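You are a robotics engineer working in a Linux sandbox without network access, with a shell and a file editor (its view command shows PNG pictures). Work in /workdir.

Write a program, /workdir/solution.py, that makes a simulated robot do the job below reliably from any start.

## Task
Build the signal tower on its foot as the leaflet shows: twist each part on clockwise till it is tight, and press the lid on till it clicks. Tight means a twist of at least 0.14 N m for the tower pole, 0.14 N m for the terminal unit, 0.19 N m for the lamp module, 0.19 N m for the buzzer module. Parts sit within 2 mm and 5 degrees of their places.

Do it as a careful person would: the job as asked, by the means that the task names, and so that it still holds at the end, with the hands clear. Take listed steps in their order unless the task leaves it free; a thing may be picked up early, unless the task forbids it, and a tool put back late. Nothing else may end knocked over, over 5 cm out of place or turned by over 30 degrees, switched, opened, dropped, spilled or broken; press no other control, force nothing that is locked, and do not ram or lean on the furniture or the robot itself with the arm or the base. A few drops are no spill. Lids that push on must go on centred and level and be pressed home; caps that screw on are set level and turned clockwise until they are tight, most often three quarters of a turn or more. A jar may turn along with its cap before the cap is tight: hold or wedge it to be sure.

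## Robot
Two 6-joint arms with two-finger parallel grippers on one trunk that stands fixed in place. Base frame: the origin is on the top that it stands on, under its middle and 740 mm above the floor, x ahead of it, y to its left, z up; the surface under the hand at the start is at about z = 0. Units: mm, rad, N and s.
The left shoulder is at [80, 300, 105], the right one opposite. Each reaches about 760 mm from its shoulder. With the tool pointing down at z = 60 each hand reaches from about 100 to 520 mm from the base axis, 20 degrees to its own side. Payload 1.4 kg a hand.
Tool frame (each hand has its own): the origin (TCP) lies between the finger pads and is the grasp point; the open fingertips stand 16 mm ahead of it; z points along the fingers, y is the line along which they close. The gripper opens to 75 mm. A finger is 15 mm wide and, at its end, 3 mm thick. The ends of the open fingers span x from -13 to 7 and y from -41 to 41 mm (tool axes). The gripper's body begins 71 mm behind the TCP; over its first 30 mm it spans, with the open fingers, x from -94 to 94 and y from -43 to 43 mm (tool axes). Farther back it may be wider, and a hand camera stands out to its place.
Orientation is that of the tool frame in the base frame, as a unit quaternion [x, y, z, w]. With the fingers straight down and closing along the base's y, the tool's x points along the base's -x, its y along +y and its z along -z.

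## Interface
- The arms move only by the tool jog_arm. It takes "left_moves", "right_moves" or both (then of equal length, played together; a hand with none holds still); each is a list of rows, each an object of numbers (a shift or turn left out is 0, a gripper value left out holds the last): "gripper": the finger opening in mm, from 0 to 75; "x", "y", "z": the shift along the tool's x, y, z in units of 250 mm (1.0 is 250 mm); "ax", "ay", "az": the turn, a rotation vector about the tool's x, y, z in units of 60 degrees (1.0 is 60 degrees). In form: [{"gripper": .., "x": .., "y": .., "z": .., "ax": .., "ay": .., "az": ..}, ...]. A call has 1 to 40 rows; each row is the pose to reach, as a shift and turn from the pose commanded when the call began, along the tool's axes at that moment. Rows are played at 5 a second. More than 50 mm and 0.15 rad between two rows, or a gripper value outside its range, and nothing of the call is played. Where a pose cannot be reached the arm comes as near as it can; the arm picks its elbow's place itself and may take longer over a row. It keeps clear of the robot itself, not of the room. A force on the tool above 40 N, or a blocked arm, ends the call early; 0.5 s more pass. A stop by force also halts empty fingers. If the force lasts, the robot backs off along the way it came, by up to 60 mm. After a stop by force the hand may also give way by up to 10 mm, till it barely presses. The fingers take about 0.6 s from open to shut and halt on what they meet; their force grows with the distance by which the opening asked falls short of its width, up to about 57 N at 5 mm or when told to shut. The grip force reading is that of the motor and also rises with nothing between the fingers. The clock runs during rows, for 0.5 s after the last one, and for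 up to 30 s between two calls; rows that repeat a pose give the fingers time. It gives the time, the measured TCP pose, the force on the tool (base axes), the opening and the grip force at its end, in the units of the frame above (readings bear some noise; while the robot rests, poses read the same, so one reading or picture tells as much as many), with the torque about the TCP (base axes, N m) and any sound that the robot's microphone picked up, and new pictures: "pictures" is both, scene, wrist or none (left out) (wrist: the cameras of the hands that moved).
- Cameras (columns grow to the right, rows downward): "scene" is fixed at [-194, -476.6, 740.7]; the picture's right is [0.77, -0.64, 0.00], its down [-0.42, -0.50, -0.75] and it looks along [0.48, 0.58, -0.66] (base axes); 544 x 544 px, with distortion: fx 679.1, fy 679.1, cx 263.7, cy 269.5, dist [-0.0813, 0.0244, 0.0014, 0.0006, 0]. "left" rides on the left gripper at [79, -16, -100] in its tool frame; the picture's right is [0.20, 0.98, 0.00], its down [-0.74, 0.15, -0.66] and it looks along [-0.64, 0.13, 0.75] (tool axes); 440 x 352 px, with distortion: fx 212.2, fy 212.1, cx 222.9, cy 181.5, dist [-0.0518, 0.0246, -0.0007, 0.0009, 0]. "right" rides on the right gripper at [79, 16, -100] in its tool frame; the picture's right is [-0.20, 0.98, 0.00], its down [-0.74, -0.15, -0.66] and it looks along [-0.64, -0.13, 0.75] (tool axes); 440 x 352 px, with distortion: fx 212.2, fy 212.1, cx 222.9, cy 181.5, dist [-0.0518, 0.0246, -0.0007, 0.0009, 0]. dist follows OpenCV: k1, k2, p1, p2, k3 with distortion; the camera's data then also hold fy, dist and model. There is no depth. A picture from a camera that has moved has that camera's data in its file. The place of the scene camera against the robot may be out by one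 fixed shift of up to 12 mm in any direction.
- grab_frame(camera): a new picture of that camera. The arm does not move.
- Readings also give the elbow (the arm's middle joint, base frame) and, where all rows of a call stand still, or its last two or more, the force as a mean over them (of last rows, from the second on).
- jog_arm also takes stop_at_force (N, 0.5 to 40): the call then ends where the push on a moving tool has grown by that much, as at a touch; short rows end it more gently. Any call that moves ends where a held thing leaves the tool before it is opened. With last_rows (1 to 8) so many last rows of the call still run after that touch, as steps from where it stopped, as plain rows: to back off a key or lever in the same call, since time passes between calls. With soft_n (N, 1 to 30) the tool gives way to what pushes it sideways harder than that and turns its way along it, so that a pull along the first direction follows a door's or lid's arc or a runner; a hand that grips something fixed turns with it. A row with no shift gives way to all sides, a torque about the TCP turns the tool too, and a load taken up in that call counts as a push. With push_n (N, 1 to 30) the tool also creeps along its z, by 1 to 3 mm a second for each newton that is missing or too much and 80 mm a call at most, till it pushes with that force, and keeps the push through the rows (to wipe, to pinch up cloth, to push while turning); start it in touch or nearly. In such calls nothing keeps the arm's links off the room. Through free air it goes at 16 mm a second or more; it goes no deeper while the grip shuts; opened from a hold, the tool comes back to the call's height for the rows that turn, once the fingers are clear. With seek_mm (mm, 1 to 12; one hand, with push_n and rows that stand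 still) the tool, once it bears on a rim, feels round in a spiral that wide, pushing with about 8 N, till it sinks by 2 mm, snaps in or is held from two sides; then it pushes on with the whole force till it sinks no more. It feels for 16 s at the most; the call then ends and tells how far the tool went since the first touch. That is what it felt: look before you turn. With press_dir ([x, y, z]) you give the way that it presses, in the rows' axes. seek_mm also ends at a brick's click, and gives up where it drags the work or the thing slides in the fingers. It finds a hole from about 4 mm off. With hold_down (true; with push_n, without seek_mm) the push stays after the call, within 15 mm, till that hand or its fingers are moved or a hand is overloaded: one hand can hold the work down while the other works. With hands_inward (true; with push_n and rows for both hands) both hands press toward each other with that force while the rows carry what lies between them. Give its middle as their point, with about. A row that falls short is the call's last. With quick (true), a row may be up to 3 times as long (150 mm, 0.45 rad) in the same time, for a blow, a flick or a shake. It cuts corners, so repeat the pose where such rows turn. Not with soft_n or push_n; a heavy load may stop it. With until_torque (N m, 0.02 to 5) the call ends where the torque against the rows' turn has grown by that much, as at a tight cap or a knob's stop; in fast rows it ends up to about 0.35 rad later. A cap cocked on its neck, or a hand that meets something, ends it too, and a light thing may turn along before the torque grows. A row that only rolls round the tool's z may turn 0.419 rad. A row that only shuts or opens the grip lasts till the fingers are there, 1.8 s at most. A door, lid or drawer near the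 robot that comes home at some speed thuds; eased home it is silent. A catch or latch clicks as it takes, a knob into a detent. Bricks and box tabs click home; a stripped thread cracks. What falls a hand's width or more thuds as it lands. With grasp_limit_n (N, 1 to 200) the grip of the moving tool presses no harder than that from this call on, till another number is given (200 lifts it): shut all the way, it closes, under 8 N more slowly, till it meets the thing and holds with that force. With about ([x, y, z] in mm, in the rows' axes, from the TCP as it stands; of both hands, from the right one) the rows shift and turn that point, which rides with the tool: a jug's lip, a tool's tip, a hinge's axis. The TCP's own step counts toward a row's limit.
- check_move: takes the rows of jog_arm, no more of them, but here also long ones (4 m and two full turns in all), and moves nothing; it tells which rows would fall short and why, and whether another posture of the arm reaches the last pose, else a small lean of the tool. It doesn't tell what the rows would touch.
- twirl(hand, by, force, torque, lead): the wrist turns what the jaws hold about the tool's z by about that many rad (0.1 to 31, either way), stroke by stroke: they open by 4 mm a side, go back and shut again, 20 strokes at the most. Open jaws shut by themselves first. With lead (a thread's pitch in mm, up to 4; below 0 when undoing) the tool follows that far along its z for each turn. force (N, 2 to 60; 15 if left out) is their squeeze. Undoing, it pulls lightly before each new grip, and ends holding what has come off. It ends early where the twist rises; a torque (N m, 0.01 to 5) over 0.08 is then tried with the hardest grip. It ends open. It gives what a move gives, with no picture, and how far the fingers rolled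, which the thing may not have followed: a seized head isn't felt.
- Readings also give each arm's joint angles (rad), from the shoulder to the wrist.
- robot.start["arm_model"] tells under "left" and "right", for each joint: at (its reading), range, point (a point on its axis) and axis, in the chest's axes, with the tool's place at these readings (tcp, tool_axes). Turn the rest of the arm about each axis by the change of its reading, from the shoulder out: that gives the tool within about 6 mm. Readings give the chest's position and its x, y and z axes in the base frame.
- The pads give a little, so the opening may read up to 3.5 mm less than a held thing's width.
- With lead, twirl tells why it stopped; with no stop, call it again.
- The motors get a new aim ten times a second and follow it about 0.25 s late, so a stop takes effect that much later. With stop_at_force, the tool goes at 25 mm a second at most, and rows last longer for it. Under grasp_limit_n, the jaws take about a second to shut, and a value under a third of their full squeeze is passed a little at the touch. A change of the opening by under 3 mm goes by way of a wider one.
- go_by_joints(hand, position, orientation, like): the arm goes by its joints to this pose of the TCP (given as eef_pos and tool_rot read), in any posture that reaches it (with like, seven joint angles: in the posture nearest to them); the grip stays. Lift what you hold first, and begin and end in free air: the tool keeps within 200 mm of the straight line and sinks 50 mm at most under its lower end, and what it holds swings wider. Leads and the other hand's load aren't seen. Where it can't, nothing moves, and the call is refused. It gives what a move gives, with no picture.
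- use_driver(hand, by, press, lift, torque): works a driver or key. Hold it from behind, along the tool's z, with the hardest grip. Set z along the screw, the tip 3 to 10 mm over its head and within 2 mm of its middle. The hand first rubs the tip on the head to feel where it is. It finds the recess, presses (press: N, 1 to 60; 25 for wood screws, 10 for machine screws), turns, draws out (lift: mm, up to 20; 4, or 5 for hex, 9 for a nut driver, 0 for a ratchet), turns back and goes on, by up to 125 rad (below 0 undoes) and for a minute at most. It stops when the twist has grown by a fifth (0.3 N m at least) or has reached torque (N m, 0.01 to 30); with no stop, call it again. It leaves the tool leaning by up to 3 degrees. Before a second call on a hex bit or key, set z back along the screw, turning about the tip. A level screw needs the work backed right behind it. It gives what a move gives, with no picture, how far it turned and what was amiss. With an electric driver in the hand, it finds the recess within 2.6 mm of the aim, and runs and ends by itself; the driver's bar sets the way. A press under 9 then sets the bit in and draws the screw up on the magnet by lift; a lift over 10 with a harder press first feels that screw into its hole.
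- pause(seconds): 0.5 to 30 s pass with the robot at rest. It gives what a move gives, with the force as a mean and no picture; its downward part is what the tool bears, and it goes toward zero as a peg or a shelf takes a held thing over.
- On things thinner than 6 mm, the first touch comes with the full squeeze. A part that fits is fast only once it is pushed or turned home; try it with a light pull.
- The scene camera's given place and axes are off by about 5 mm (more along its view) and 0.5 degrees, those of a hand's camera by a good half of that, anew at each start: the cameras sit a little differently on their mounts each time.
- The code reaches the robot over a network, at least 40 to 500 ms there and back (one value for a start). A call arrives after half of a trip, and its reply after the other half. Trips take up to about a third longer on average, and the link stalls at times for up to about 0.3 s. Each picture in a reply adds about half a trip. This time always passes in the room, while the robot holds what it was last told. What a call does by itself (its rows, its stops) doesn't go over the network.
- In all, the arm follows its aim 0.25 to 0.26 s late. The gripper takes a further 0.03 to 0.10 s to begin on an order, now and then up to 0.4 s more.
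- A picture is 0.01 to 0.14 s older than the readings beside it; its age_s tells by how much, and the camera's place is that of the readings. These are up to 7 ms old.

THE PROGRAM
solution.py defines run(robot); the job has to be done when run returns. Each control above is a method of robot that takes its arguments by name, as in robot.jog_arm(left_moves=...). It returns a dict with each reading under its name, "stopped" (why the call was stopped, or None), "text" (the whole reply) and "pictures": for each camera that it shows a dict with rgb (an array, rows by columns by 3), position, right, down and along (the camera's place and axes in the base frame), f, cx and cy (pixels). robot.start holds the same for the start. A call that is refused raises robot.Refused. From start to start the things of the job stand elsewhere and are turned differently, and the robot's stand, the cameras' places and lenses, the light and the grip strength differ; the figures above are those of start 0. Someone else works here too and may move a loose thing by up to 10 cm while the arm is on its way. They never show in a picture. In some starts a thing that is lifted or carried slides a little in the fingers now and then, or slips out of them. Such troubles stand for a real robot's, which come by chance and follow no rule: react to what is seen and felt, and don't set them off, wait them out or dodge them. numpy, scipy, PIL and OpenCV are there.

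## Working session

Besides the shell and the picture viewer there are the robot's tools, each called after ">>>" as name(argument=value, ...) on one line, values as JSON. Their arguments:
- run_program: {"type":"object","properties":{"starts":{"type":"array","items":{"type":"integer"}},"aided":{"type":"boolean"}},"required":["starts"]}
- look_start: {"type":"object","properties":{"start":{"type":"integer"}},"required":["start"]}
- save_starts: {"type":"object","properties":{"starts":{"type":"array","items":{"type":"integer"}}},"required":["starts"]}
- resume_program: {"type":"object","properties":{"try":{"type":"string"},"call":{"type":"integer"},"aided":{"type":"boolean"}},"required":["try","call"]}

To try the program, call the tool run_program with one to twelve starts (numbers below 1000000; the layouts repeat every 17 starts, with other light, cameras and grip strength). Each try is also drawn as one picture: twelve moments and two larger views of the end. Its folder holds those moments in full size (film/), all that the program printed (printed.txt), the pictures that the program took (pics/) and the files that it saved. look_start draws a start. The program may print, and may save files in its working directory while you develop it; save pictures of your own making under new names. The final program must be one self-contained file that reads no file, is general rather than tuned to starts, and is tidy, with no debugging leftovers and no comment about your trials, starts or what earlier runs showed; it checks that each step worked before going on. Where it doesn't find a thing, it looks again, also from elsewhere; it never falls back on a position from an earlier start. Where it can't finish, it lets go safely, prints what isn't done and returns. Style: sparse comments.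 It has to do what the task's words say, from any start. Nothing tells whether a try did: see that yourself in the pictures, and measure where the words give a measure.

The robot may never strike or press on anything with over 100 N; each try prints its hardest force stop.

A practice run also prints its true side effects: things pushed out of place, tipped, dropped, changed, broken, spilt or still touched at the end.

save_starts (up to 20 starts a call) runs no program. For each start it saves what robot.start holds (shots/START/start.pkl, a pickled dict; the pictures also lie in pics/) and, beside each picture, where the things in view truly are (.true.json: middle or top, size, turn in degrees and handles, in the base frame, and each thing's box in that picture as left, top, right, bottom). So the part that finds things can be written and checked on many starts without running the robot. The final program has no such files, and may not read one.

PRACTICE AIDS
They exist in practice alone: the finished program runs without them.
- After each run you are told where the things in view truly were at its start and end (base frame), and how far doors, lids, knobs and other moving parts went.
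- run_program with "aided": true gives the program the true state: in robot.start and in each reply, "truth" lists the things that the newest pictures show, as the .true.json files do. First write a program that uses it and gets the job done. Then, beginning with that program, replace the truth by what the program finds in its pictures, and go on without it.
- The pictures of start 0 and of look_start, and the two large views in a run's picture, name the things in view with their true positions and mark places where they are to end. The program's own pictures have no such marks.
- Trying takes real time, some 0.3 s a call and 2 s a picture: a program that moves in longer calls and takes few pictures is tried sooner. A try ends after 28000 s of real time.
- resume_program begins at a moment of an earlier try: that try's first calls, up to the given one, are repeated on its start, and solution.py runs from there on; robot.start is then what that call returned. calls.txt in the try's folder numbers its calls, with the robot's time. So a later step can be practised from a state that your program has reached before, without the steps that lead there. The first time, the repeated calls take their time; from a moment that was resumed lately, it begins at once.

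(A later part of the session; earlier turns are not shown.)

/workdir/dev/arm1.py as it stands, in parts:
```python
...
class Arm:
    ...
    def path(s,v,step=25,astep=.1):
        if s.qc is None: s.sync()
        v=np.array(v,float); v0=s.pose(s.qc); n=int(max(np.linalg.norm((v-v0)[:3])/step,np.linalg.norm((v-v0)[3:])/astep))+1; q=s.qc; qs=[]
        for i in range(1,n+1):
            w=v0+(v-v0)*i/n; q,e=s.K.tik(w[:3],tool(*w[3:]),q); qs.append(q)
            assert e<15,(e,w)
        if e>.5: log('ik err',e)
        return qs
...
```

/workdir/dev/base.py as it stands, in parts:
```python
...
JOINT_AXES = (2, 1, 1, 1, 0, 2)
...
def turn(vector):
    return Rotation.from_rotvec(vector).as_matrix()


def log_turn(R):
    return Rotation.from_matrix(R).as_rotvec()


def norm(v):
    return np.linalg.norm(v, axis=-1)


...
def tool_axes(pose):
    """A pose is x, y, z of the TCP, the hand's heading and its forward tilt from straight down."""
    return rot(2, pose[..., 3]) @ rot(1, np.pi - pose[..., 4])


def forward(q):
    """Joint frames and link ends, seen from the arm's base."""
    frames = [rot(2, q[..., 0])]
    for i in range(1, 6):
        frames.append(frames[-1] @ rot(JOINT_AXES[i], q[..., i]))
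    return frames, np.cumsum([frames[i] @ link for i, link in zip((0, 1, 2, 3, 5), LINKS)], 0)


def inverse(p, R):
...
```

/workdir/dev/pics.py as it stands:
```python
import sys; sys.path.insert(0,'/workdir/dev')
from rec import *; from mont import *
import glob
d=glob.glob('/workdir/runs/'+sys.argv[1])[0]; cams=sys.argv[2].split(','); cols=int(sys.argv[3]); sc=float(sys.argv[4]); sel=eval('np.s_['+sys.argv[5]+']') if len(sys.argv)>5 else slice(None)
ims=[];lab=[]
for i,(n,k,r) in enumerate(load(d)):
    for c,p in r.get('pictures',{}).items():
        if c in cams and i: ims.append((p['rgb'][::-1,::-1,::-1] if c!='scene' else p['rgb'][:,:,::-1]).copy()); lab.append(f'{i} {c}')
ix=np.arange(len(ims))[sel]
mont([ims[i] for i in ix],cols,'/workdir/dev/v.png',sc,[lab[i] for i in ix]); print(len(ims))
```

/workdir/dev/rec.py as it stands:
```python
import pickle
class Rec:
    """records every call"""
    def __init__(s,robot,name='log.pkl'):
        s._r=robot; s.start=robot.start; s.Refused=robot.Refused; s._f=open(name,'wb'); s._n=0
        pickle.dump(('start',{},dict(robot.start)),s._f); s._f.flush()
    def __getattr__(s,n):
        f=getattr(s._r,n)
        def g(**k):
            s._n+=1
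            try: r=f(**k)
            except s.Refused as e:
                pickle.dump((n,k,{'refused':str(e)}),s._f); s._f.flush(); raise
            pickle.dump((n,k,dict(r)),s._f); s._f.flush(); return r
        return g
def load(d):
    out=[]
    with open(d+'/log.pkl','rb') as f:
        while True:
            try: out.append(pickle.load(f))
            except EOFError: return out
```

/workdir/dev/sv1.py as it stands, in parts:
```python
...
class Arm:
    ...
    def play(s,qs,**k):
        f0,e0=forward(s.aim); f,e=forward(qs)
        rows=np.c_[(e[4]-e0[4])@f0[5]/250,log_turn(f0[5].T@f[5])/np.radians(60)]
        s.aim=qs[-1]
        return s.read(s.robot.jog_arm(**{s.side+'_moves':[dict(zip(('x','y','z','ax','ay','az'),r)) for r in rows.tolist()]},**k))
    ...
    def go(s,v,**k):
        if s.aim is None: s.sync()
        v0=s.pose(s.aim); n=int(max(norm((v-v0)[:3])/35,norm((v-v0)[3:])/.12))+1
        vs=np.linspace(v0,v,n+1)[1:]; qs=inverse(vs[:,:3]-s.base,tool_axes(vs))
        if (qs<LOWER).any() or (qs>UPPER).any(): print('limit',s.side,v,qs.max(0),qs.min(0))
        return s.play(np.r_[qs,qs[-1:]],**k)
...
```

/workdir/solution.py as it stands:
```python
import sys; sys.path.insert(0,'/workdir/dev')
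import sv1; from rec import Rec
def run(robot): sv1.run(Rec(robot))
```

View /workdir/start0/pics/000_scene.png

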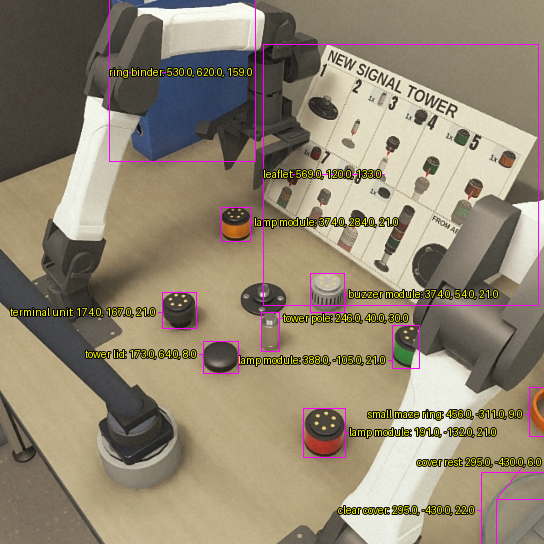

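```bash
cd /workdir; cat dev/arm1.py; cat dev/mont.py; ls runs/017_start0 runs/015_start0; rm -f dev/v.png; python3 dev/pics.py '015_start0' left,right 4 1 '-12:'
```

```text
from model import *
from rec import Rec
IDX=[0,1,3,4,5,6]
B=np.array([.010,.014,-.019,.017,.014,.011])
OUT=open('out.txt','w')
def log(*a): print(*a,file=OUT,flush=True)
np.set_printoptions(linewidth=200,suppress=True,precision=2)
class Arm:
    def __init__(s,robot,h,st=0):
        S=pickle.load(open(f'/workdir/shots/{st}/start.pkl','rb'))
        s.robot=robot;s.h=h;s.K=Model(S['arm_model'][h],np.array([0,0,105.])); s.K.x,s.K.mp,s.K.mR=pickle.load(open(f'/workdir/dev/cal{st}.pkl','rb'))[h]
        s.qc=None; s.take(robot.start); s.bias=np.array([-1,-3,-2,0,-1,0])*1e-3
    def take(s,r):
        s.r=r; s.q=np.array(r[s.h+'_joint angles'])[IDX]; s.F=np.array(r[s.h+'_force']); s.T=np.array(r[s.h+'_torque']); s.gap=r[s.h+'_finger_gap']; s.gf=r[s.h+'_grip_force']
        s.p,s.R=s.K.tfk(s.q)
        if r['stopped']: log('STOP',r['stopped']); s.qc=None
        for l in r['text'].split('\n'):
            if not l.startswith(('left_','right_','chest','time_s','left joints','right joints')): log('   >',l); s.qc=None if 'out of reach' in l else s.qc
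        return r
    def sync(s,q=None):
        q=s.q if q is None else q
        p,R,_,_=s.K.fk(q)
        s.take(s.robot.go_by_joints(hand=s.h,position=list(map(float,p)),orientation=list(map(float,Rot.from_matrix(R).as_quat())))); s.qc=q
    def play(s,qs,grip=None,**k):
        if s.qc is None: s.sync()
        rows=[]; cp,cR,_,_=s.K.fk(s.qc)
        for q in qs:
            p,R,_,_=s.K.fk(q)
            d=cR.T@(p-cp)/250; w=Rot.from_matrix(cR.T@R).as_rotvec()/np.radians(60)
            rows.append(dict(zip(('x','y','z','ax','ay','az'),map(float,np.r_[d,w]))))
            if grip is not None: rows[-1]['gripper']=grip
        s.qc=q
        return s.take(s.robot.jog_arm(**{s.h+'_moves':rows},**k))
    def move(s,p,R,step=25,**k):
        if s.qc is None: s.sync()
        p0,R0=s.K.tfk(s.qc); w=Rot.from_matrix(R@R0.T).as_rotvec(); n=int(max(np.linalg.norm(p-p0)/step,np.linalg.norm(w)/.1))+1; q=s.qc; qs=[]
        for i in range(1,n+1):
            q,e=s.K.tik(p0+(p-p0)*i/n,rv(w*i/n)@R0,q); qs.append(q)
        if e>.5: log('ik err',e)
        return s.play(qs,**k)
    def settle(s,p,R,**k):
        q,_=s.K.tik(np.array(p,float),R,s.q); q=q+s.bias
        r=s.play([q+B*1.6*(1-.6*(i//2)/8)*(-1)**(i//2) for i in range(16)]+[q],**k); s.bias+=.5*(q-s.q-s.bias); return r
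    def grip(s,g,**k): return s.play([s.qc if s.qc is not None else s.q]*6,grip=g,**k)
    def show(s,t='',name=None):
        yaw=np.degrees(np.arctan2(-s.R[0,1],s.R[1,1]))
        log(t,f"t{s.r['time_s']:.0f}",s.p.round(1),f'yaw{yaw:.1f} F',s.F,'T',s.T,'gap',s.gap,s.gf,*([(x['centre'],x['yaw'],x['tilt']) for x in s.r.get('truth',[]) if x['name']==name and (name!='lamp module' or np.linalg.norm(x['centre']-s.p)<30)]))
    def pose(s,q):
        p,R=s.K.tfk(q); az=(-1 if s.h=='left' else 1)*q[0]; yaw=np.arctan2(-R[0,1],R[1,1]); yaw=az+(yaw-az+np.pi)%(2*np.pi)-np.pi
        return np.r_[p,yaw,np.arctan2(-R[2,0],-R[2,2])]
    def path(s,v,step=25,astep=.1):
        if s.qc is None: s.sync()
        v=np.array(v,float); v0=s.pose(s.qc); n=int(max(np.linalg.norm((v-v0)[:3])/step,np.linalg.norm((v-v0)[3:])/astep))+1; q=s.qc; qs=[]
        for i in range(1,n+1):
            w=v0+(v-v0)*i/n; q,e=s.K.tik(w[:3],tool(*w[3:]),q); qs.append(q)
            assert e<15,(e,w)
        if e>.5: log('ik err',e)
        return qs
    def go(s,v,step=25,astep=.1,**k): 
        qs=s.path(v,step,astep)
        while len(qs)>40: s.play(qs[:40],grip=k.get('grip')); qs=qs[40:]
        return s.play(qs,**k)
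    def at(s,v,step=25,**k): s.go(v,step); return s.settle(np.array(v[:3],float),tool(*v[3:]),**k)
    def line(s,t,name,near=None):
        x=min([x for x in s.r['truth'] if x['name']==name],key=lambda x:np.linalg.norm(x['centre']-s.p)); v=s.pose(s.q)
        log(t,f"hand {np.degrees(v[3]):.0f} {v[:3].round(1)} Tz {s.T[2]} F {s.F} g{s.gap}|",x['centre'],x['yaw'],x['tilt'])
    def thing(s,name): return min([x for x in s.r['truth'] if x['name']==name],key=lambda x:np.linalg.norm(x['centre']-s.p))
    def off(s,name): return np.array(s.thing(name)['centre'])-s.p
import cv2,numpy as np,sys,glob
def mont(ims,cols,out,scale=1,labels=None):
    h=max(i.shape[0] for i in ims); w=max(i.shape[1] for i in ims)
    rows=(len(ims)+cols-1)//cols
    M=np.zeros((rows*h,cols*w,3),np.uint8)
    for k,i in enumerate(ims):
        y,x=k//cols*h,k%cols*w
        M[y:y+i.shape[0],x:x+i.shape[1]]=i
        if labels: cv2.putText(M,str(labels[k]),(x+3,y+int(14/scale)),0,0.5/scale,(0,0,255),max(1,int(1/scale)))
    if scale!=1: M=cv2.resize(M,None,fx=scale,fy=scale,interpolation=cv2.INTER_AREA if scale<1 else cv2.INTER_CUBIC)
    cv2.imwrite(out,M)
if __name__=='__main__':
    fs=sys.argv[3:]
    mont([cv2.imread(f) for f in fs],int(sys.argv[1]),'/workdir/dev/v.png',float(sys.argv[2]),[f.split('/')[-1][:-4] for f in fs])
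runs/015_start0:
calls.txt
film
film.png
log.pkl
out.txt
pics
printed.txt
solution.py

runs/017_start0:
calls.txt
film
film.png
log.pkl
out.txt
pics
printed.txt
solution.py
10
```

View /workdir/dev/v.png

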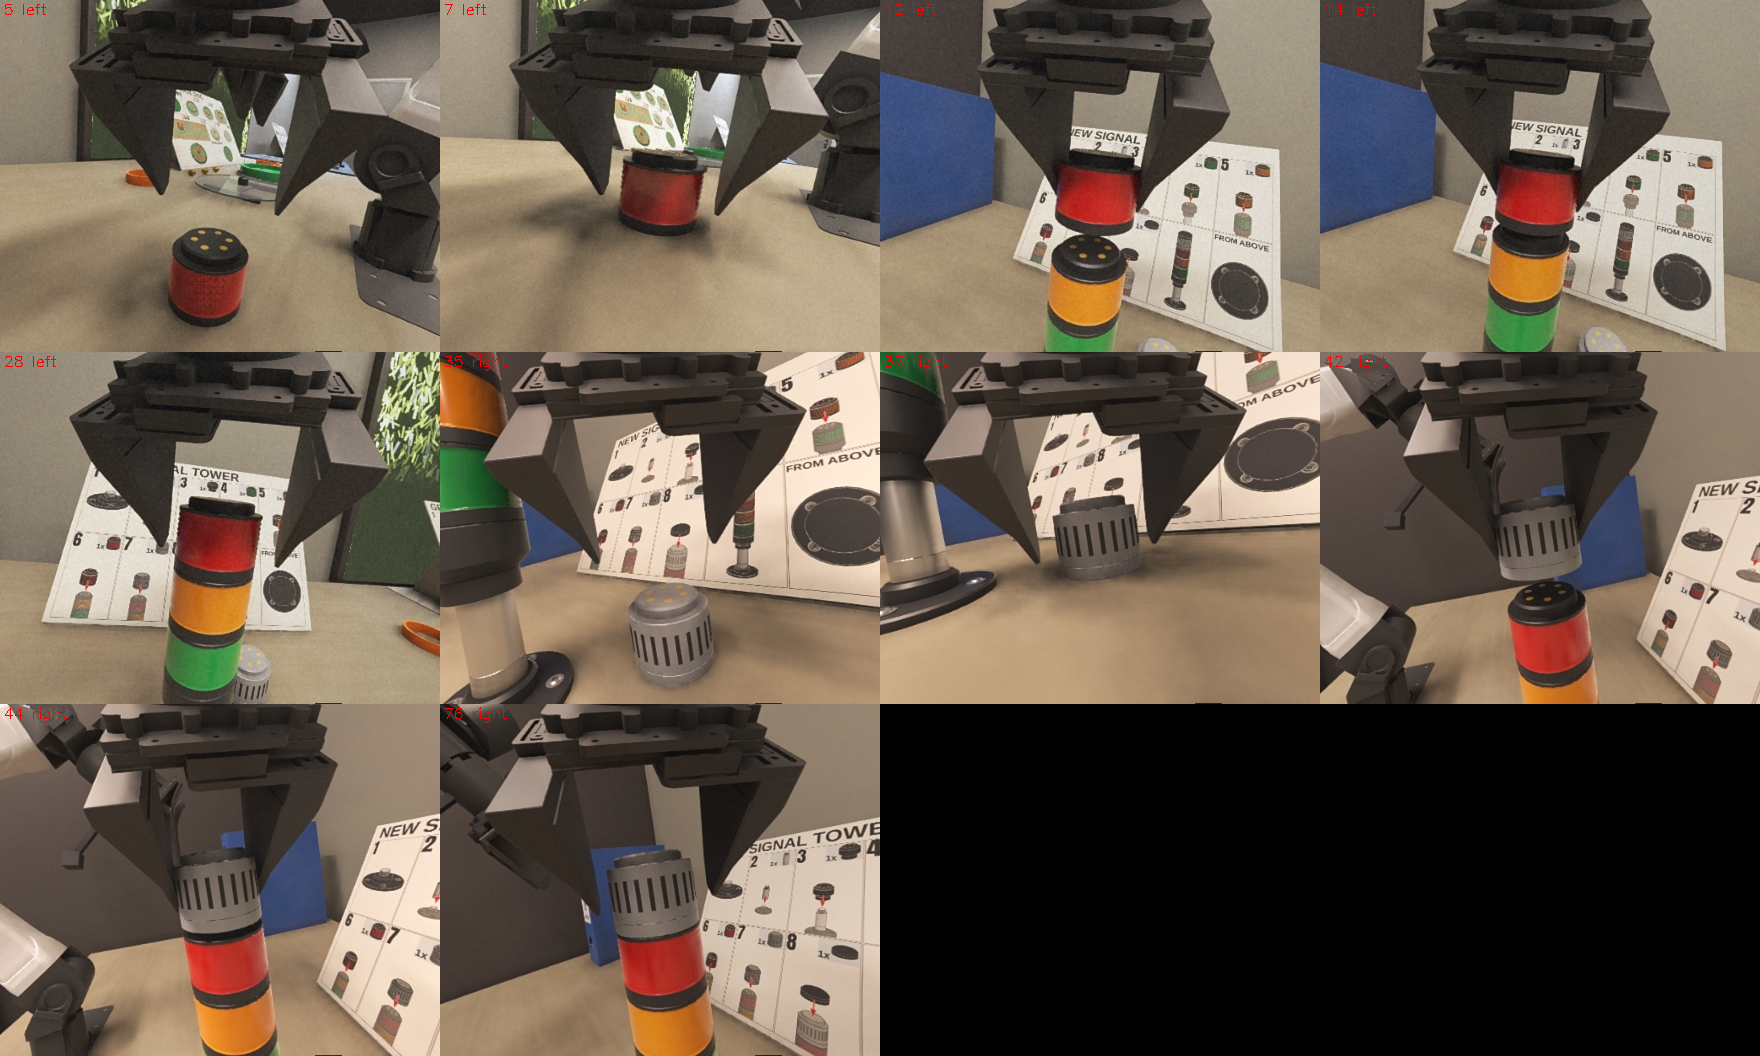

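```bash
cd /workdir; cat runs/015_start0/solution.py; cat runs/015_start0/out.txt | cut -c1-170 | head -50; cat runs/017_start0/solution.py
```

```text
import sys; sys.path.insert(0,'/workdir/dev')
from arm1 import *
def run(robot):
    robot=Rec(robot); a=Arm(robot,'left'); b=Arm(robot,'right'); F=[300.3,120.2]; t=.7
    a.go([*F,260,-.6,t])
    for a,n,P,y0,seat,ya,t in ((a,'lamp module',[191,-132],-1.2,173,.2,.7),(b,'buzzer module',[374,54],.8,209,1.9,.8)):
        if a is b: a.go([250,-200,150,.5,t]); a.go([*P,150,y0,t])
        else: a.go([*P,seat+80,y0,t])
        a.at([*P,80,y0,t],pictures='wrist'); a.at([*P,22,y0,t],pictures='wrist')
        a.grip(0,grasp_limit_n=200); a.line('grip',n)
        a.go([*P,seat+75,y0,t]); a.line('up',n); log(a.off(n))
        if abs(a.off(n)[2])>8: return
        if a is b: ya=1.6
        a.go([*F,seat+75,ya,t]); a.at([*F,seat+50,ya,t],pictures='wrist'); o=a.off(n); a.line('over',n); G=np.array(F)-o[:2]; z0=int(seat+21-o[2])
        a.at([*G,z0+12,ya,t],pictures='wrist'); log('calls',robot._n)
        for z in (z0+2,z0-7): a.go([*G,z,ya,t]); a.line(f'z{z}',n)
        done=False
        for k in range(4):
            if k: a.grip(70); a.at([*F,seat+22,ya,t]); a.grip(0,grasp_limit_n=25); a.line('regrip',n)
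            for y in ya-np.array([.3,.6,.9,1.2] if k==0 else [.2,.4,.5,.6,.7]):
                a.go([*F,z0-7,y,t]); a.line(f'{np.degrees(y):.0f}',n)
                if abs(a.T[2])>.5: done=True; break
            if done or np.linalg.norm(a.thing(n)['centre'][:2]-np.array(F))>2: break
        log('calls',robot._n)
        if not done: return
        a.grip(75,pictures='wrist'); a.go([*F,seat+80,y,t])
        if a is not b: a.go([250,330,250,0,t])
    b.go([250,-200,280,.5,.8])
    log('calls',robot._n)
grip hand -69 [ 191.5 -131.4   22.4] Tz -0.01 F [-0.4  2.2 -0.3] g48.6| [193.0, -132.0, 21.0] 40.0 0
up hand -69 [ 192.3 -136.1  255.8] Tz 0.03 F [-1.4  4.1 -3.7] g48.6| [194.0, -137.0, 255.0] 40.0 3
[ 1.72 -0.87 -0.81]
over hand 11 [299.4 120.4 221.6] Tz -0.02 F [ 0.5  0.8 -1.6] g48.6| [300.0, 120.0, 221.0] 120.0 0
calls 14
z196 hand 12 [299.2 119.9 197.3] Tz -0.02 F [ 1.1 -2.4  3.5] g48.7| [300.0, 120.0, 196.0] 120.0 0
z187 hand 11 [298.7 120.8 196.6] Tz 0.06 F [ 0.2 -3.8  8. ] g48.6| [300.0, 121.0, 196.0] 119.0 0
-6 hand -4 [299.  121.  196.4] Tz 0.07 F [-1.4 -3.   7. ] g48.6| [300.0, 120.0, 196.0] 104.0 0
-23 hand -22 [299.5 120.7 195.1] Tz 0.07 F [-0.9 -2.6  7. ] g48.6| [300.0, 120.0, 195.0] 87.0 0
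-40 hand -38 [299.6 120.9 194.8] Tz 0.09 F [-1.4 -0.5  5.3] g48.6| [301.0, 120.0, 195.0] 70.0 0
-57 hand -55 [298.3 120.9 194.4] Tz 0.12 F [-4.6  1.2  2.9] g48.6| [300.0, 120.0, 195.0] 54.0 0
regrip hand 11 [301.  120.  196.9] Tz 0.03 F [-0.3 -0.7  1. ] g48.8| [300.0, 120.0, 195.0] 53.0 0
0 hand 2 [301.3 121.2 196. ] Tz 0.18 F [-0.8 -3.3  5.4] g48.8| [300.0, 120.0, 194.0] 43.0 0
-11 hand -9 [301.9 120.2 195.8] Tz 0.28 F [-1.8 -2.9  5.9] g48.7| [301.0, 120.0, 194.0] 32.0 0
-17 hand -14 [302.5 120.1 195.9] Tz 0.51 F [-2.2 -3.3  5.3] g49.0| [300.0, 120.0, 194.0] 29.0 0
calls 27
grip hand 46 [373.5  53.8  21.1] Tz 0.0 F [0.1 0.9 0.5] g48.6| [374.0, 54.0, 21.0] -136.0 0
up hand 46 [376.   56.5 291. ] Tz 0.02 F [-3.8 -3.1 -5.6] g48.6| [375.0, 55.0, 291.0] -136.0 3
[-1.   -1.48 -0.  ]
ik err 3.537645474175004
over hand 91 [301.3 119.2 253.5] Tz -0.03 F [2.8 2.7 1.5] g48.6| [301.0, 119.0, 253.0] -90.0 1
calls 44
z232 hand 92 [301.3 120.2 232.7] Tz 0.02 F [4.  4.3 6.1] g48.7| [301.0, 120.0, 233.0] -90.0 1
z223 hand 92 [300.1 120.3 231.8] Tz -0.02 F [2.9 3.6 7.9] g48.7| [300.0, 120.0, 233.0] -90.0 2
74 hand 76 [299.7 120.4 232.1] Tz 0.11 F [2.7 2.4 7.9] g48.7| [301.0, 120.0, 233.0] -106.0 3
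57 hand 60 [299.6 120.4 231.3] Tz 0.09 F [2.2 2.7 7.2] g48.7| [300.0, 120.0, 233.0] -122.0 2
40 hand 43 [298.9 120.  231.2] Tz 0.08 F [-2.3 -5.9 -2.8] g48.7| [300.0, 119.0, 233.0] -139.0 3
23 hand 26 [298.6 120.2 231.3] Tz 0.12 F [-2.  -5.1 -3.1] g48.6| [300.0, 119.0, 232.0] -156.0 0
regrip hand 92 [299.5 120.7 236.3] Tz 0.0 F [1.4 0.9 0.1] g49.0| [300.0, 120.0, 232.0] -157.0 0
80 hand 82 [299.3 121.3 235.1] Tz 0.08 F [4.  2.4 7.3] g49.0| [300.0, 121.0, 232.0] -166.0 0
69 hand 72 [298.8 121.6 235.5] Tz 0.05 F [2.7 1.8 6.3] g49.0| [301.0, 121.0, 232.0] -177.0 0
63 hand 65 [299.8 121.3 234.4] Tz 0.09 F [1.4 1.4 7.1] g49.0| [301.0, 121.0, 232.0] 177.0 0
57 hand 60 [300.2 120.9 234.7] Tz 0.12 F [1.1 1.1 4.5] g49.0| [301.0, 121.0, 231.0] 171.0 0
52 hand 54 [300.1 120.8 234.8] Tz 0.07 F [-0.8 -1.5  0.6] g49.0| [301.0, 120.0, 231.0] 165.0 0
regrip hand 92 [299.5 120.2 234. ] Tz 0.0 F [ 0.5 -0.6 -0.2] g49.0| [299.0, 120.0, 231.0] 164.0 0
80 hand 82 [298.9 121.2 233. ] Tz 0.09 F [3.6 3.7 6.7] g49.0| [300.0, 120.0, 231.0] 155.0 0
69 hand 72 [298.8 121.6 233.2] Tz 0.07 F [2.8 2.1 7.3] g49.0| [300.0, 121.0, 231.0] 144.0 0
63 hand 66 [299.3 121.2 232.2] Tz 0.12 F [2.1 2.3 6.6] g49.0| [300.0, 121.0, 231.0] 138.0 0
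57 hand 60 [299.3 121.3 232.6] Tz 0.17 F [0.7 0.4 3.9] g49.0| [300.0, 121.0, 231.0] 133.0 0
52 hand 54 [299.2 120.7 233.4] Tz 0.22 F [ 0.4 -0.1 -0.6] g49.0| [301.0, 120.0, 230.0] 127.0 0
regrip hand 92 [300.3 120.3 236.9] Tz -0.03 F [-1.2  0.1  0.3] g49.0| [301.0, 120.0, 230.0] 127.0 0
80 hand 83 [298.3 120.8 236.7] Tz 0.29 F [4.1 1.5 8.6] g49.0| [300.0, 121.0, 230.0] 118.0 0
69 hand 73 [299.5 123.6 236.2] Tz 0.46 F [3.  2.3 6.8] g49.1| [300.0, 121.0, 230.0] 116.0 0
63 hand 67 [300.4 125.6 236.4] Tz 0.71 F [4.4 2.3 7.3] g48.6| [300.0, 120.0, 230.0] 115.0 0
calls 75
calls 78
import sys; sys.path.insert(0,'/workdir/dev')
from arm1 import *
def run(robot):
    robot=Rec(robot); a=Arm(robot,'left'); b=Arm(robot,'right'); F=[300.3,120.2]; t=.7; n='tower lid'; P=np.array([173,64.]); y0=-1.2
    b.go([250,-260,150,.9,.6])
    a.go([270,300,200,-.3,t]); a.go([190,130,120,y0,t]); P=P-4*np.array([np.cos(y0),np.sin(y0)])
    a.at([*P,70,y0,t],pictures='wrist'); a.at([*P,19,y0,t],pictures='wrist'); a.line('down',n)
    a.grip(0,grasp_limit_n=200,pictures='wrist'); a.line('grip',n); log(a.off(n))
    a.go([*P,150,y0,t]); a.line('up',n); log(a.off(n))
    if abs(a.off(n)[2])>20: return
    a.go([230,110,300,-.9,t]); ya=-.6
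    a.go([*F,300,ya,t]); a.at([*F,285,ya,t],pictures='wrist'); o=a.off(n); a.line('over',n); G=np.array(F)-o[:2]; z0=int(253-o[2])
    a.at([*G,z0+12,ya,t],pictures='wrist'); log('calls',robot._n)
    for z in range(z0+5,z0-35,-4):
        a.go([*G,z,ya,t]); a.line(f'z{z}',n)
        if 'click' in a.r['text']: log(a.r.keys()); break
    a.grip(75,pictures='both'); a.line('open',n); a.go([*F,300,ya,t],pictures='wrist'); a.line('end',n)
```

```bash
cd /workdir; cat > dev/ex1.py <<'EOF'
from sv1 import *
np.set_printoptions(suppress=True,precision=1,linewidth=200)
B=np.array([.007,.012,.017,.014,.014,.017])
def run(robot):
    a,b=[Arm(robot,h) for h in('left','right')]
    b.go(np.r_[b.base[:2]+[160,0],150,0,0])
    rng=np.random.default_rng(0); res={}
    ik=lambda v:inverse(v[...,:3]-a.base,tool_axes(v))
    def rec(k,q,d=None):
        res.setdefault(k,[]).append(np.r_[forward(a.q)[1][4]-forward(q)[1][4],np.degrees(norm(log_turn(forward(a.q)[0][5].T@forward(q)[0][5]))),(a.q-q)*1e3])
    for it in range(8):
        v=np.array([300,rng.uniform(0,150),rng.uniform(180,260),rng.uniform(-1.3,0),.7]) if it%2 else np.array([250,rng.uniform(100,200),rng.uniform(100,120),rng.uniform(-1,.5),0])
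        a.go(v)
        for mode in('plain','ff','dither'):
            for d in ([0,0,14,0,0],np.r_[rng.normal(0,2,3),rng.normal(0,.02,2)],[0,0,-14,0,0]):
                kind='small' if d[0] else 'up' if d[2]>0 else 'down'
                v=v+d; q=ik(v)
                if mode=='plain': a.play(np.array([(q+a.aim)/2,q,q]))
                elif mode=='ff':
                    lead=B*np.clip((q-a.q)/.002,-1,1); q0=a.q
                    a.play(np.array([q0+(q-q0)*f+lead for f in(.33,.66,1,1)])); rec((kind,'ff0'),q)
                    res.setdefault('raw',[]).append(np.r_[q-q0,a.aim-a.q]*1e3)
                    for k in range(2):
                        e=q-a.q; same=np.sign(e)==np.sign(a.aim-a.q)
                        aim=np.where(abs(e)<.001,a.aim,np.where(same,a.aim+e,q+np.sign(e)*B*.85))
                        a.play(np.array([aim,aim])); rec((kind,'ff%d'%(k+1)),q)
                    continue
                else:
                    q0=a.q; D=B*[1,1,-1,1,1,1]
                    a.play(np.array([q0+(q-q0)*min(1,(i+1)/6)+D*1.3*(1-.45*(i//2)/6)*(-1)**(i//2) for i in range(12)]+[q]))
                rec((kind,mode),q)
    for k,x in sorted((k,x) for k,x in res.items() if k!='raw'): x=np.array(x); print(k,'rms',np.sqrt((x**2).mean(0)),'mean',x.mean(0)[:3],'maxxy',norm(x[:,:2]).max().round(1))
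    np.save('raw.npy',res['raw'])
EOF
cat > solution.py <<'EOF'
import sys; sys.path.insert(0,'/workdir/dev')
import ex1; from rec import Rec
def run(robot): ex1.run(Rec(robot))
EOF
```

```text
(no output)
```

>>> run_program(starts=[0,6], aided=true)

```text
start 0: the program ran to its end; ended at 211 s after 131 calls; force stops 0; side effects: none; picture: runs/023_start0/film.png
truly, at the start (base frame, mm): tower pole middle [246.0, 40.0, 30.0], turned 21.0 degrees; terminal unit middle [174.0, 167.0, 21.0], turned 10.0 degrees; lamp module middle [388.0, -105.0, 21.0], turned -7.0 degrees; lamp module middle [374.0, 284.0, 21.0], turned -103.0 degrees; lamp module middle [191.0, -132.0, 21.0], turned 40.0 degrees; buzzer module middle [374.0, 54.0, 21.0], turned -136.0 degrees; tower lid middle [173.0, 64.0, 8.0], turned 167.0 degrees; small maze ring middle [456.0, -311.0, 9.0], turned -30.0 degrees; brass nut middle [445.0, -450.0, 8.0], turned -90.0 degrees; clear cover middle [295.0, -430.0, 22.0], turned -70.0 degrees; cover rest middle [295.0, -430.0, 6.0], turned -90.0 degrees; leaflet middle [569.0, 120.0, 133.0], turned -90.0 degrees; ring binder middle [530.0, 620.0, 159.0], turned -90.0 degrees; leaflet middle [591.0, -680.0, 133.0], turned -90.0 degrees
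truly, at the end (base frame, mm): tower pole middle [246.0, 40.0, 30.0], turned 21.0 degrees; terminal unit middle [174.0, 167.0, 21.0], turned 10.0 degrees; lamp module middle [388.0, -105.0, 21.0], turned -7.0 degrees; lamp module middle [374.0, 284.0, 21.0], turned -103.0 degrees; lamp module middle [191.0, -132.0, 21.0], turned 40.0 degrees; buzzer module middle [374.0, 54.0, 21.0], turned -136.0 degrees; tower lid middle [173.0, 64.0, 8.0], turned 167.0 degrees; clear cover middle [295.0, -430.0, 22.0], turned -70.0 degrees; cover rest middle [295.0, -430.0, 6.0], turned -90.0 degrees; small maze ring middle [456.0, -311.0, 9.0], turned -30.0 degrees; leaflet middle [569.0, 120.0, 133.0], turned -90.0 degrees
('down', 'dither') rms [1.3 0.7 2.3 0.6 2.5 4.6 6.3 5.  1.8 2.9] mean [-1.2  0.2 -1.7] maxxy 2.3
('down', 'ff0') rms [1.7 0.7 1.9 0.8 2.3 3.4 5.1 3.5 3.6 9.9] mean [-1.5  0.3 -1.6] maxxy 3.0
('down', 'ff1') rms [0.5 1.1 1.4 0.4 2.  2.3 5.8 2.9 2.6 4.3] mean [ 0.   0.8 -0.9] maxxy 2.2
('down', 'ff2') rms [0.6 1.  0.6 0.3 3.5 2.  4.2 4.5 2.9 5.8] mean [-0.4 -0.9  0.2] maxxy 1.6
('down', 'plain') rms [ 1.1  0.9  3.3  0.9  4.9  9.3 14.4 16.5  9.   7.2] mean [-0.7  0.   2.1] maxxy 2.0
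('small', 'dither') rms [1.1 0.5 1.3 0.4 3.2 3.7 5.5 4.6 2.1 2.7] mean [-0.9  0.1 -1.2] maxxy 1.9
('small', 'ff0') rms [1.1 0.4 1.7 0.6 3.  3.2 4.7 3.2 4.  5.5] mean [-0.8  0.3 -1.4] maxxy 2.5
('small', 'ff1') rms [0.8 0.6 1.2 0.5 3.9 2.5 5.  3.6 3.9 4.5] mean [ 0.1 -0.2 -0.4] maxxy 2.0
('small', 'ff2') rms [0.9 0.8 1.7 0.5 2.8 2.9 3.3 2.5 2.7 3.7] mean [-0.3 -0.  -0.2] maxxy 1.9
('small', 'plain') rms [ 2.2  1.1  3.8  1.   5.8 11.2 18.3 13.6  9.9  8.7] mean [-1.9  0.7 -2.9] maxxy 4.0
('up', 'dither') rms [0.7 0.6 1.3 0.3 1.7 4.6 8.5 7.7 1.1 2.1] mean [-0.4 -0.1 -1.2] maxxy 1.5
('up', 'ff0') rms [1.  0.5 1.2 0.5 2.7 4.2 5.6 3.2 3.3 6.5] mean [-0.8  0.  -1. ] maxxy 1.8
('up', 'ff1') rms [0.3 0.6 0.4 0.4 1.7 3.  3.6 2.8 4.1 3.7] mean [ 0.1 -0.1 -0.1] maxxy 1.1
('up', 'ff2') rms [0.8 1.  1.1 0.5 3.7 2.6 4.3 2.1 2.7 6.7] mean [-0.6 -0.3 -0.5] maxxy 1.9
('up', 'plain') rms [ 1.3  1.2  5.3  1.   7.  10.2 21.3 17.1 12.3  8.6] mean [-0.7  0.1 -4.9] maxxy 2.7

start 6: the program ran to its end; ended at 213 s after 131 calls; force stops 0; side effects: none; picture: runs/023_start6/film.png
truly, at the start (base frame, mm): tower pole middle [210.0, 176.0, 30.0], turned 45.0 degrees; terminal unit middle [187.0, -38.0, 21.0], turned -28.0 degrees; lamp module middle [289.0, -190.0, 21.0], turned -85.0 degrees; lamp module middle [355.0, 76.0, 21.0], turned -76.0 degrees; lamp module middle [138.0, -184.0, 21.0], turned 28.0 degrees; buzzer module middle [201.0, 85.0, 21.0], turned 19.0 degrees; tower lid middle [370.0, -215.0, 8.0], turned -98.0 degrees; small maze ring middle [456.0, -411.0, 9.0], turned -30.0 degrees; ring binder middle [530.0, 520.0, 159.0], turned -90.0 degrees; clear cover middle [295.0, -530.0, 22.0], turned -70.0 degrees; cover rest middle [295.0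, -530.0, 6.0], turned -90.0 degrees; brass nut middle [445.0, -550.0, 8.0], turned -90.0 degrees; leaflet middle [539.0, -9.0, 133.0], turned -89.0 degrees
truly, at the end (base frame, mm): tower pole middle [210.0, 176.0, 30.0], turned 45.0 degrees; terminal unit middle [187.0, -38.0, 21.0], turned -28.0 degrees; lamp module middle [289.0, -190.0, 21.0], turned -85.0 degrees; lamp module middle [355.0, 76.0, 21.0], turned -76.0 degrees; lamp module middle [138.0, -184.0, 21.0], turned 28.0 degrees; buzzer module middle [201.0, 85.0, 21.0], turned 19.0 degrees; tower lid middle [370.0, -215.0, 8.0], turned -98.0 degrees; clear cover middle [295.0, -530.0, 22.0], turned -70.0 degrees; cover rest middle [295.0, -530.0, 6.0], turned -90.0 degrees; leaflet middle [539.0, -9.0, 133.0], turned -89.0 degrees; small maze ring middle [456.0, -411.0, 9.0], turned -30.0 degrees; ring binder middle [530.0, 520.0, 159.0], turned -90.0 degrees
('down', 'dither') rms [0.5 0.7 2.8 0.6 2.7 6.8 4.  3.  2.1 1.9] mean [-0.4  0.1 -2.2] maxxy 1.4
('down', 'ff0') rms [0.6 0.9 2.2 0.6 3.2 5.1 5.8 5.9 1.8 2.5] mean [-0.4 -0.1 -2. ] maxxy 2.0
('down', 'ff1') rms [1.1 0.8 1.2 0.4 2.1 2.1 4.  5.  2.7 1.7] mean [-0.2  0.2 -0.3] maxxy 2.1
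('down', 'ff2') rms [0.6 0.3 0.6 0.3 1.8 1.9 3.  3.1 2.1 4.3] mean [ 0.4 -0.  -0.1] maxxy 1.1
('down', 'plain') rms [ 1.1  1.2  3.3  1.   5.7 11.  16.3 16.2 10.9  9.9] mean [-0.   0.   2.3] maxxy 2.7
('small', 'dither') rms [0.9 0.6 1.9 0.5 3.7 5.2 5.1 4.2 2.7 2.2] mean [-0.5  0.2 -1.4] maxxy 2.0
('small', 'ff0') rms [0.8 0.8 1.8 0.5 1.7 5.  4.7 3.3 2.2 6.6] mean [-0.4  0.6 -1.3] maxxy 2.0
('small', 'ff1') rms [0.9 0.8 1.5 0.5 1.8 4.9 3.1 4.7 2.  2.7] mean [0.1 0.3 0.2] maxxy 1.9
('small', 'ff2') rms [0.9 0.6 1.5 0.5 2.8 3.4 2.6 6.2 4.8 4.9] mean [-0.3  0.   0. ] maxxy 1.8
('small', 'plain') rms [ 1.8  1.7  3.5  1.1  5.9 13.1 16.3 12.3 11.4 11.1] mean [-1.4  1.  -2.3] maxxy 4.6
('up', 'dither') rms [0.6 0.6 1.7 0.3 1.2 4.9 7.8 5.6 1.4 2.2] mean [-0.4  0.3 -1.4] maxxy 1.2
('up', 'ff0') rms [0.8 0.7 0.8 0.5 1.9 4.6 4.2 4.  3.1 5.9] mean [-0.3  0.5 -0.5] maxxy 1.3
('up', 'ff1') rms [0.7 0.6 0.7 0.4 3.4 3.  2.3 4.5 3.3 4. ] mean [-0.3 -0.4 -0.3] maxxy 1.6
('up', 'ff2') rms [0.6 0.7 1.7 0.4 1.5 4.6 5.5 4.4 2.3 3.7] mean [-0.   0.3 -0.7] maxxy 1.2
('up', 'plain') rms [ 1.3  1.3  5.9  1.2  7.4 11.1 20.2 16.7 13.2 10.9] mean [-0.3  0.5 -5.1] maxxy 2.7
```

```bash
cd /workdir; python3 -c "
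import numpy as np
np.set_printoptions(suppress=True,precision=1,linewidth=200)
for s in (0,6):
    x=np.load(f'runs/023_start{s}/raw.npy')
    for j in range(6):
        p=x[:,j]>3; n=x[:,j]<-3
        print(s,j,'pos',x[p,6+j].mean().round(1),x[p,6+j].std().round(1),'neg',x[n,6+j].mean().round(1),x[n,6+j].std().round(1))
print(x[:12])
"
```

```text
0 0 pos 9.2 2.3 neg -7.5 0.5
0 1 pos 13.6 2.6 neg -14.6 3.8
0 2 pos 12.8 2.9 neg -20.8 3.5
0 3 pos 14.4 3.2 neg -16.2 2.9
0 4 pos 14.3 4.5 neg -12.3 2.1
0 5 pos 12.3 3.4 neg -8.1 3.5
6 0 pos 6.2 1.4 neg -7.7 2.1
6 1 pos 13.0 3.9 neg -17.5 3.1
6 2 pos 12.3 3.8 neg -17.9 4.1
6 3 pos 12.1 3.3 neg -12.4 5.0
6 4 pos 12.9 2.7 neg -12.6 1.6
6 5 pos 12.2 4.1 neg -12.6 2.1
[[ -5.5 -21.8 -34.2  40.1  -7.2  -8.8 -10.6 -18.5 -17.5   9.7 -14.  -14.9]
 [-17.2  48.8 -29.9  33.   -9.  -21.3  -4.2  19.  -23.7  13.4 -10.2  -7.4]
 [  4.5   2.3  47.4 -51.4   1.4   6.8   5.6  15.    8.5  -5.8  10.1  20.5]
 [  5.8   5.3 -53.3  35.9   4.   -6.5   8.2   9.8 -12.3   8.2  14.1 -12.4]
 [-15.2  10.5 -21.5  18.9 -15.5 -12.5  -7.5  15.  -19.9  14.3 -12.4 -13.3]
 [ -0.  -15.7  72.8 -60.   -0.1  -2.2  -1.2 -23.5  20.6 -22.9   1.3 -13.3]
 [  4.2  -1.4 -39.2  43.5   0.9  -4.7   5.2 -10.1 -17.6  13.7   4.5 -11.1]
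 [-18.4 -20.2   2.6  -6.3 -32.8 -62.   -7.2 -18.4  10.5  -9.8 -11.3 -13.7]
 [ -0.2   3.2  57.7 -59.8   1.3   3.1  -0.6  12.2  12.  -10.8   7.6  14.4]
 [ -0.1  16.4 -52.2  39.   14.8  14.   -1.3  11.5 -14.2   8.7   7.2  13.8]
 [  7.1 -18.   23.5 -39.9   8.1  12.6   9.  -14.    9.5 -11.7  12.2   9.9]
 [  4.1 -10.2  65.  -56.4   3.9  -1.4   5.3 -15.2  12.3 -15.1  12.7 -11. ]]
```

```bash
cd /workdir; cat > dev/stiff.py <<'EOF'
import sys; sys.path.insert(0,'/workdir/dev')
from base import *; from rec import load
np.set_printoptions(suppress=True,precision=3,linewidth=200)
for d in('023_start0','023_start6'):
    L=load('/workdir/runs/'+d); base=np.array([60,300,0.]); X=[];Y=[]
    base=np.r_[np.add(L[0][2]['arm_model']['left']['point'][0],L[0][2]['chest position'])[:2],0]
    for n,k,r in L[1:]:
        if n=='go_by_joints' and k['hand']=='left': p=np.array(k['position']); R=Rotation.from_quat(k['orientation']).as_matrix()
        elif 'left_moves' in k:
            w=k['left_moves'][-1]; p=p+R@[w['x'],w['y'],w['z']]*250; R=R@turn(np.radians(60)*np.array([w['ax'],w['ay'],w['az']]))
            q=inverse(r['left_eef_pos']-base,Rotation.from_quat(r['left_tool_rot']).as_matrix()); aim=inverse(p-base,R)
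            f,e=forward(q); piv=[np.zeros(3),e[0],e[1],e[2],e[3],e[3]]
            tau=[f[i][:,a]@(np.cross((e[4]-piv[i])/1000,r['left_force'])+r['left_torque']) for i,a in enumerate(JOINT_AXES)]
            X.append(aim-q);Y.append(tau)
    X,Y=np.array(X),np.array(Y)
    for j in range(6):
        c=np.polyfit(X[:,j],Y[:,j],1); print(d,j,c,np.std(Y[:,j]-np.polyval(c,X[:,j])).round(3),Y[:,j].std().round(3))
EOF
python3 dev/stiff.py; python3 - <<'EOF'
import sys; sys.path.insert(0,'/workdir/dev')
from rec import load
L=load('/workdir/runs/017_start0')
for n,k,r in L:
    if 'snap' in r.get('text',''): print(r.keys()); print(r['text'][-400:])
EOF
```

```text
023_start0 0 [-32.226   0.022] 0.236 0.283
023_start0 1 [9.726 0.194] 0.443 0.458
023_start0 2 [-70.018  -0.244] 0.384 1.078
023_start0 3 [30.33   0.113] 0.492 0.644
023_start0 4 [1.18  0.015] 0.136 0.137
023_start0 5 [-4.806 -0.002] 0.068 0.082
023_start6 0 [-26.41   -0.032] 0.222 0.264
023_start6 1 [2.978 0.14 ] 0.431 0.433
023_start6 2 [-62.743  -0.158] 0.487 0.98
023_start6 3 [29.063  0.026] 0.49 0.604
023_start6 4 [2.723 0.004] 0.121 0.124
023_start6 5 [-4.523  0.003] 0.064 0.081
dict_keys(['stopped', 'text', 'time_s', 'left_eef_pos', 'left_tool_rot', 'left_force', 'left_torque', 'left_finger_gap', 'left_grip_force', 'left_joint angles', 'left_elbow', 'right_eef_pos', 'right_tool_rot', 'right_force', 'right_torque', 'right_finger_gap', 'right_grip_force', 'right_joint angles', 'right_elbow', "left joints allow a turn about the tool's z of", 'chest position', 'chest axes', 'heard', 'truth', 'pictures'])
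, 0.242]
right_force: [-0.3, 0.9, 0.5]
right_torque: [-0.03, 0.05, -0.05]
right_finger_gap: 74.6
right_grip_force: 0.0
right_joint angles: [-0.007, -0.525, 0.0, 2.133, 1.182, 1.14, -0.836]
right_elbow: [-52.0, -299.0, 332.9]
left joints allow a turn about the tool's z of: [2.269, -2.094]
chest position: [-0.0, -0.1, 105.0]
chest axes: [[1.0, 0.0, 0.0], [0.0, 1.0, 0.0], [0.0, 0.0, 1.0]]
heard: snap
```

```bash
cd /workdir; cat >> dev/stiff.py <<'EOF'
    A=np.c_[X,np.ones(len(X))]; C=np.linalg.lstsq(A,Y,rcond=None)[0]; print(C.T.round(1)); print((Y-A@C).std(0))
EOF
python3 dev/stiff.py | grep -v 023_; cut -c1-150 runs/017_start0/out.txt | tail -12
```

```text
[[-33.9  -6.    3.9   0.4   2.8  -3.8   0.1]
 [ -2.2  -4.5 -31.4  -1.6  -3.9   1.5  -0. ]
 [ -0.1  20.5 -64.4  -2.2  -6.6  -0.3  -0.2]
 [  0.8  23.8 -32.1  -2.9  -2.7   0.1  -0.1]
 [ 20.1   2.3   1.5  -1.   -4.9   4.   -0. ]
 [ -3.1  -0.8   0.6   0.5   0.1  -4.4   0. ]]
[0.209 0.18  0.324 0.22  0.1   0.066]
[[-24.1  -2.4   3.3  -1.1  -3.4   2.5  -0. ]
 [  4.5  -4.  -30.5  -1.7  -1.3  -0.1  -0. ]
 [ 11.1  26.8 -63.3  -8.8  -1.6  -1.4  -0.1]
 [  7.4  29.2 -32.   -9.   -0.1  -0.6  -0.1]
 [ 13.5  -0.1   1.7   0.6  -2.2   0.3   0. ]
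 [ -2.6   0.5  -0.5  -1.3  -0.9  -3.9   0. ]]
[0.208 0.191 0.372 0.241 0.104 0.06 ]
z264 hand -34 [296.  122.6 265.9] Tz 0.02 F [ 0.7 -1.6  3.9] g48.1| [300.0, 120.0, 255.0] -159.0 1
z260 hand -34 [295.9 122.3 265.2] Tz -0.01 F [ 1.9 -1.   4.8] g48.1| [300.0, 119.0, 255.0] -159.0 0
   > heard: snap
z256 hand -34 [295.3 122.9 263.8] Tz 0.0 F [ 0.8 -1.4  6.6] g48.1| [300.0, 120.0, 254.0] -159.0 1
z252 hand -34 [295.4 123.2 263.5] Tz 0.02 F [-0.5 -0.5  8.4] g48.1| [300.0, 120.0, 254.0] -159.0 1
z248 hand -34 [295.6 122.6 263.1] Tz 0.02 F [-0.9  0.3  8.1] g48.1| [300.0, 120.0, 254.0] -159.0 1
z244 hand -34 [295.7 122.9 262.1] Tz 0.06 F [-2.4  1.1  9.7] g48.1| [301.0, 120.0, 254.0] -159.0 0
z240 hand -34 [295.8 122.8 262.3] Tz 0.04 F [-2.1  1.4 10.5] g48.1| [301.0, 120.0, 254.0] -159.0 0
z236 hand -34 [296.1 122.6 262.2] Tz 0.07 F [-2.3  1.4 11.2] g48.1| [301.0, 119.0, 254.0] -159.0 0
z232 hand -34 [295.8 122.9 261.3] Tz 0.09 F [-3.7  2.6 13.4] g48.1| [301.0, 119.0, 254.0] -159.0 0
open hand -34 [296.3 121.9 235. ] Tz 0.02 F [ 0.9 -0.4  0.3] g75.0| [300.0, 120.0, 254.0] -159.0 0
end hand -35 [302.7 116.6 302.4] Tz -0.01 F [-2.1  0.6 -2.4] g75.0| [300.0, 120.0, 254.0] -159.0 0
```

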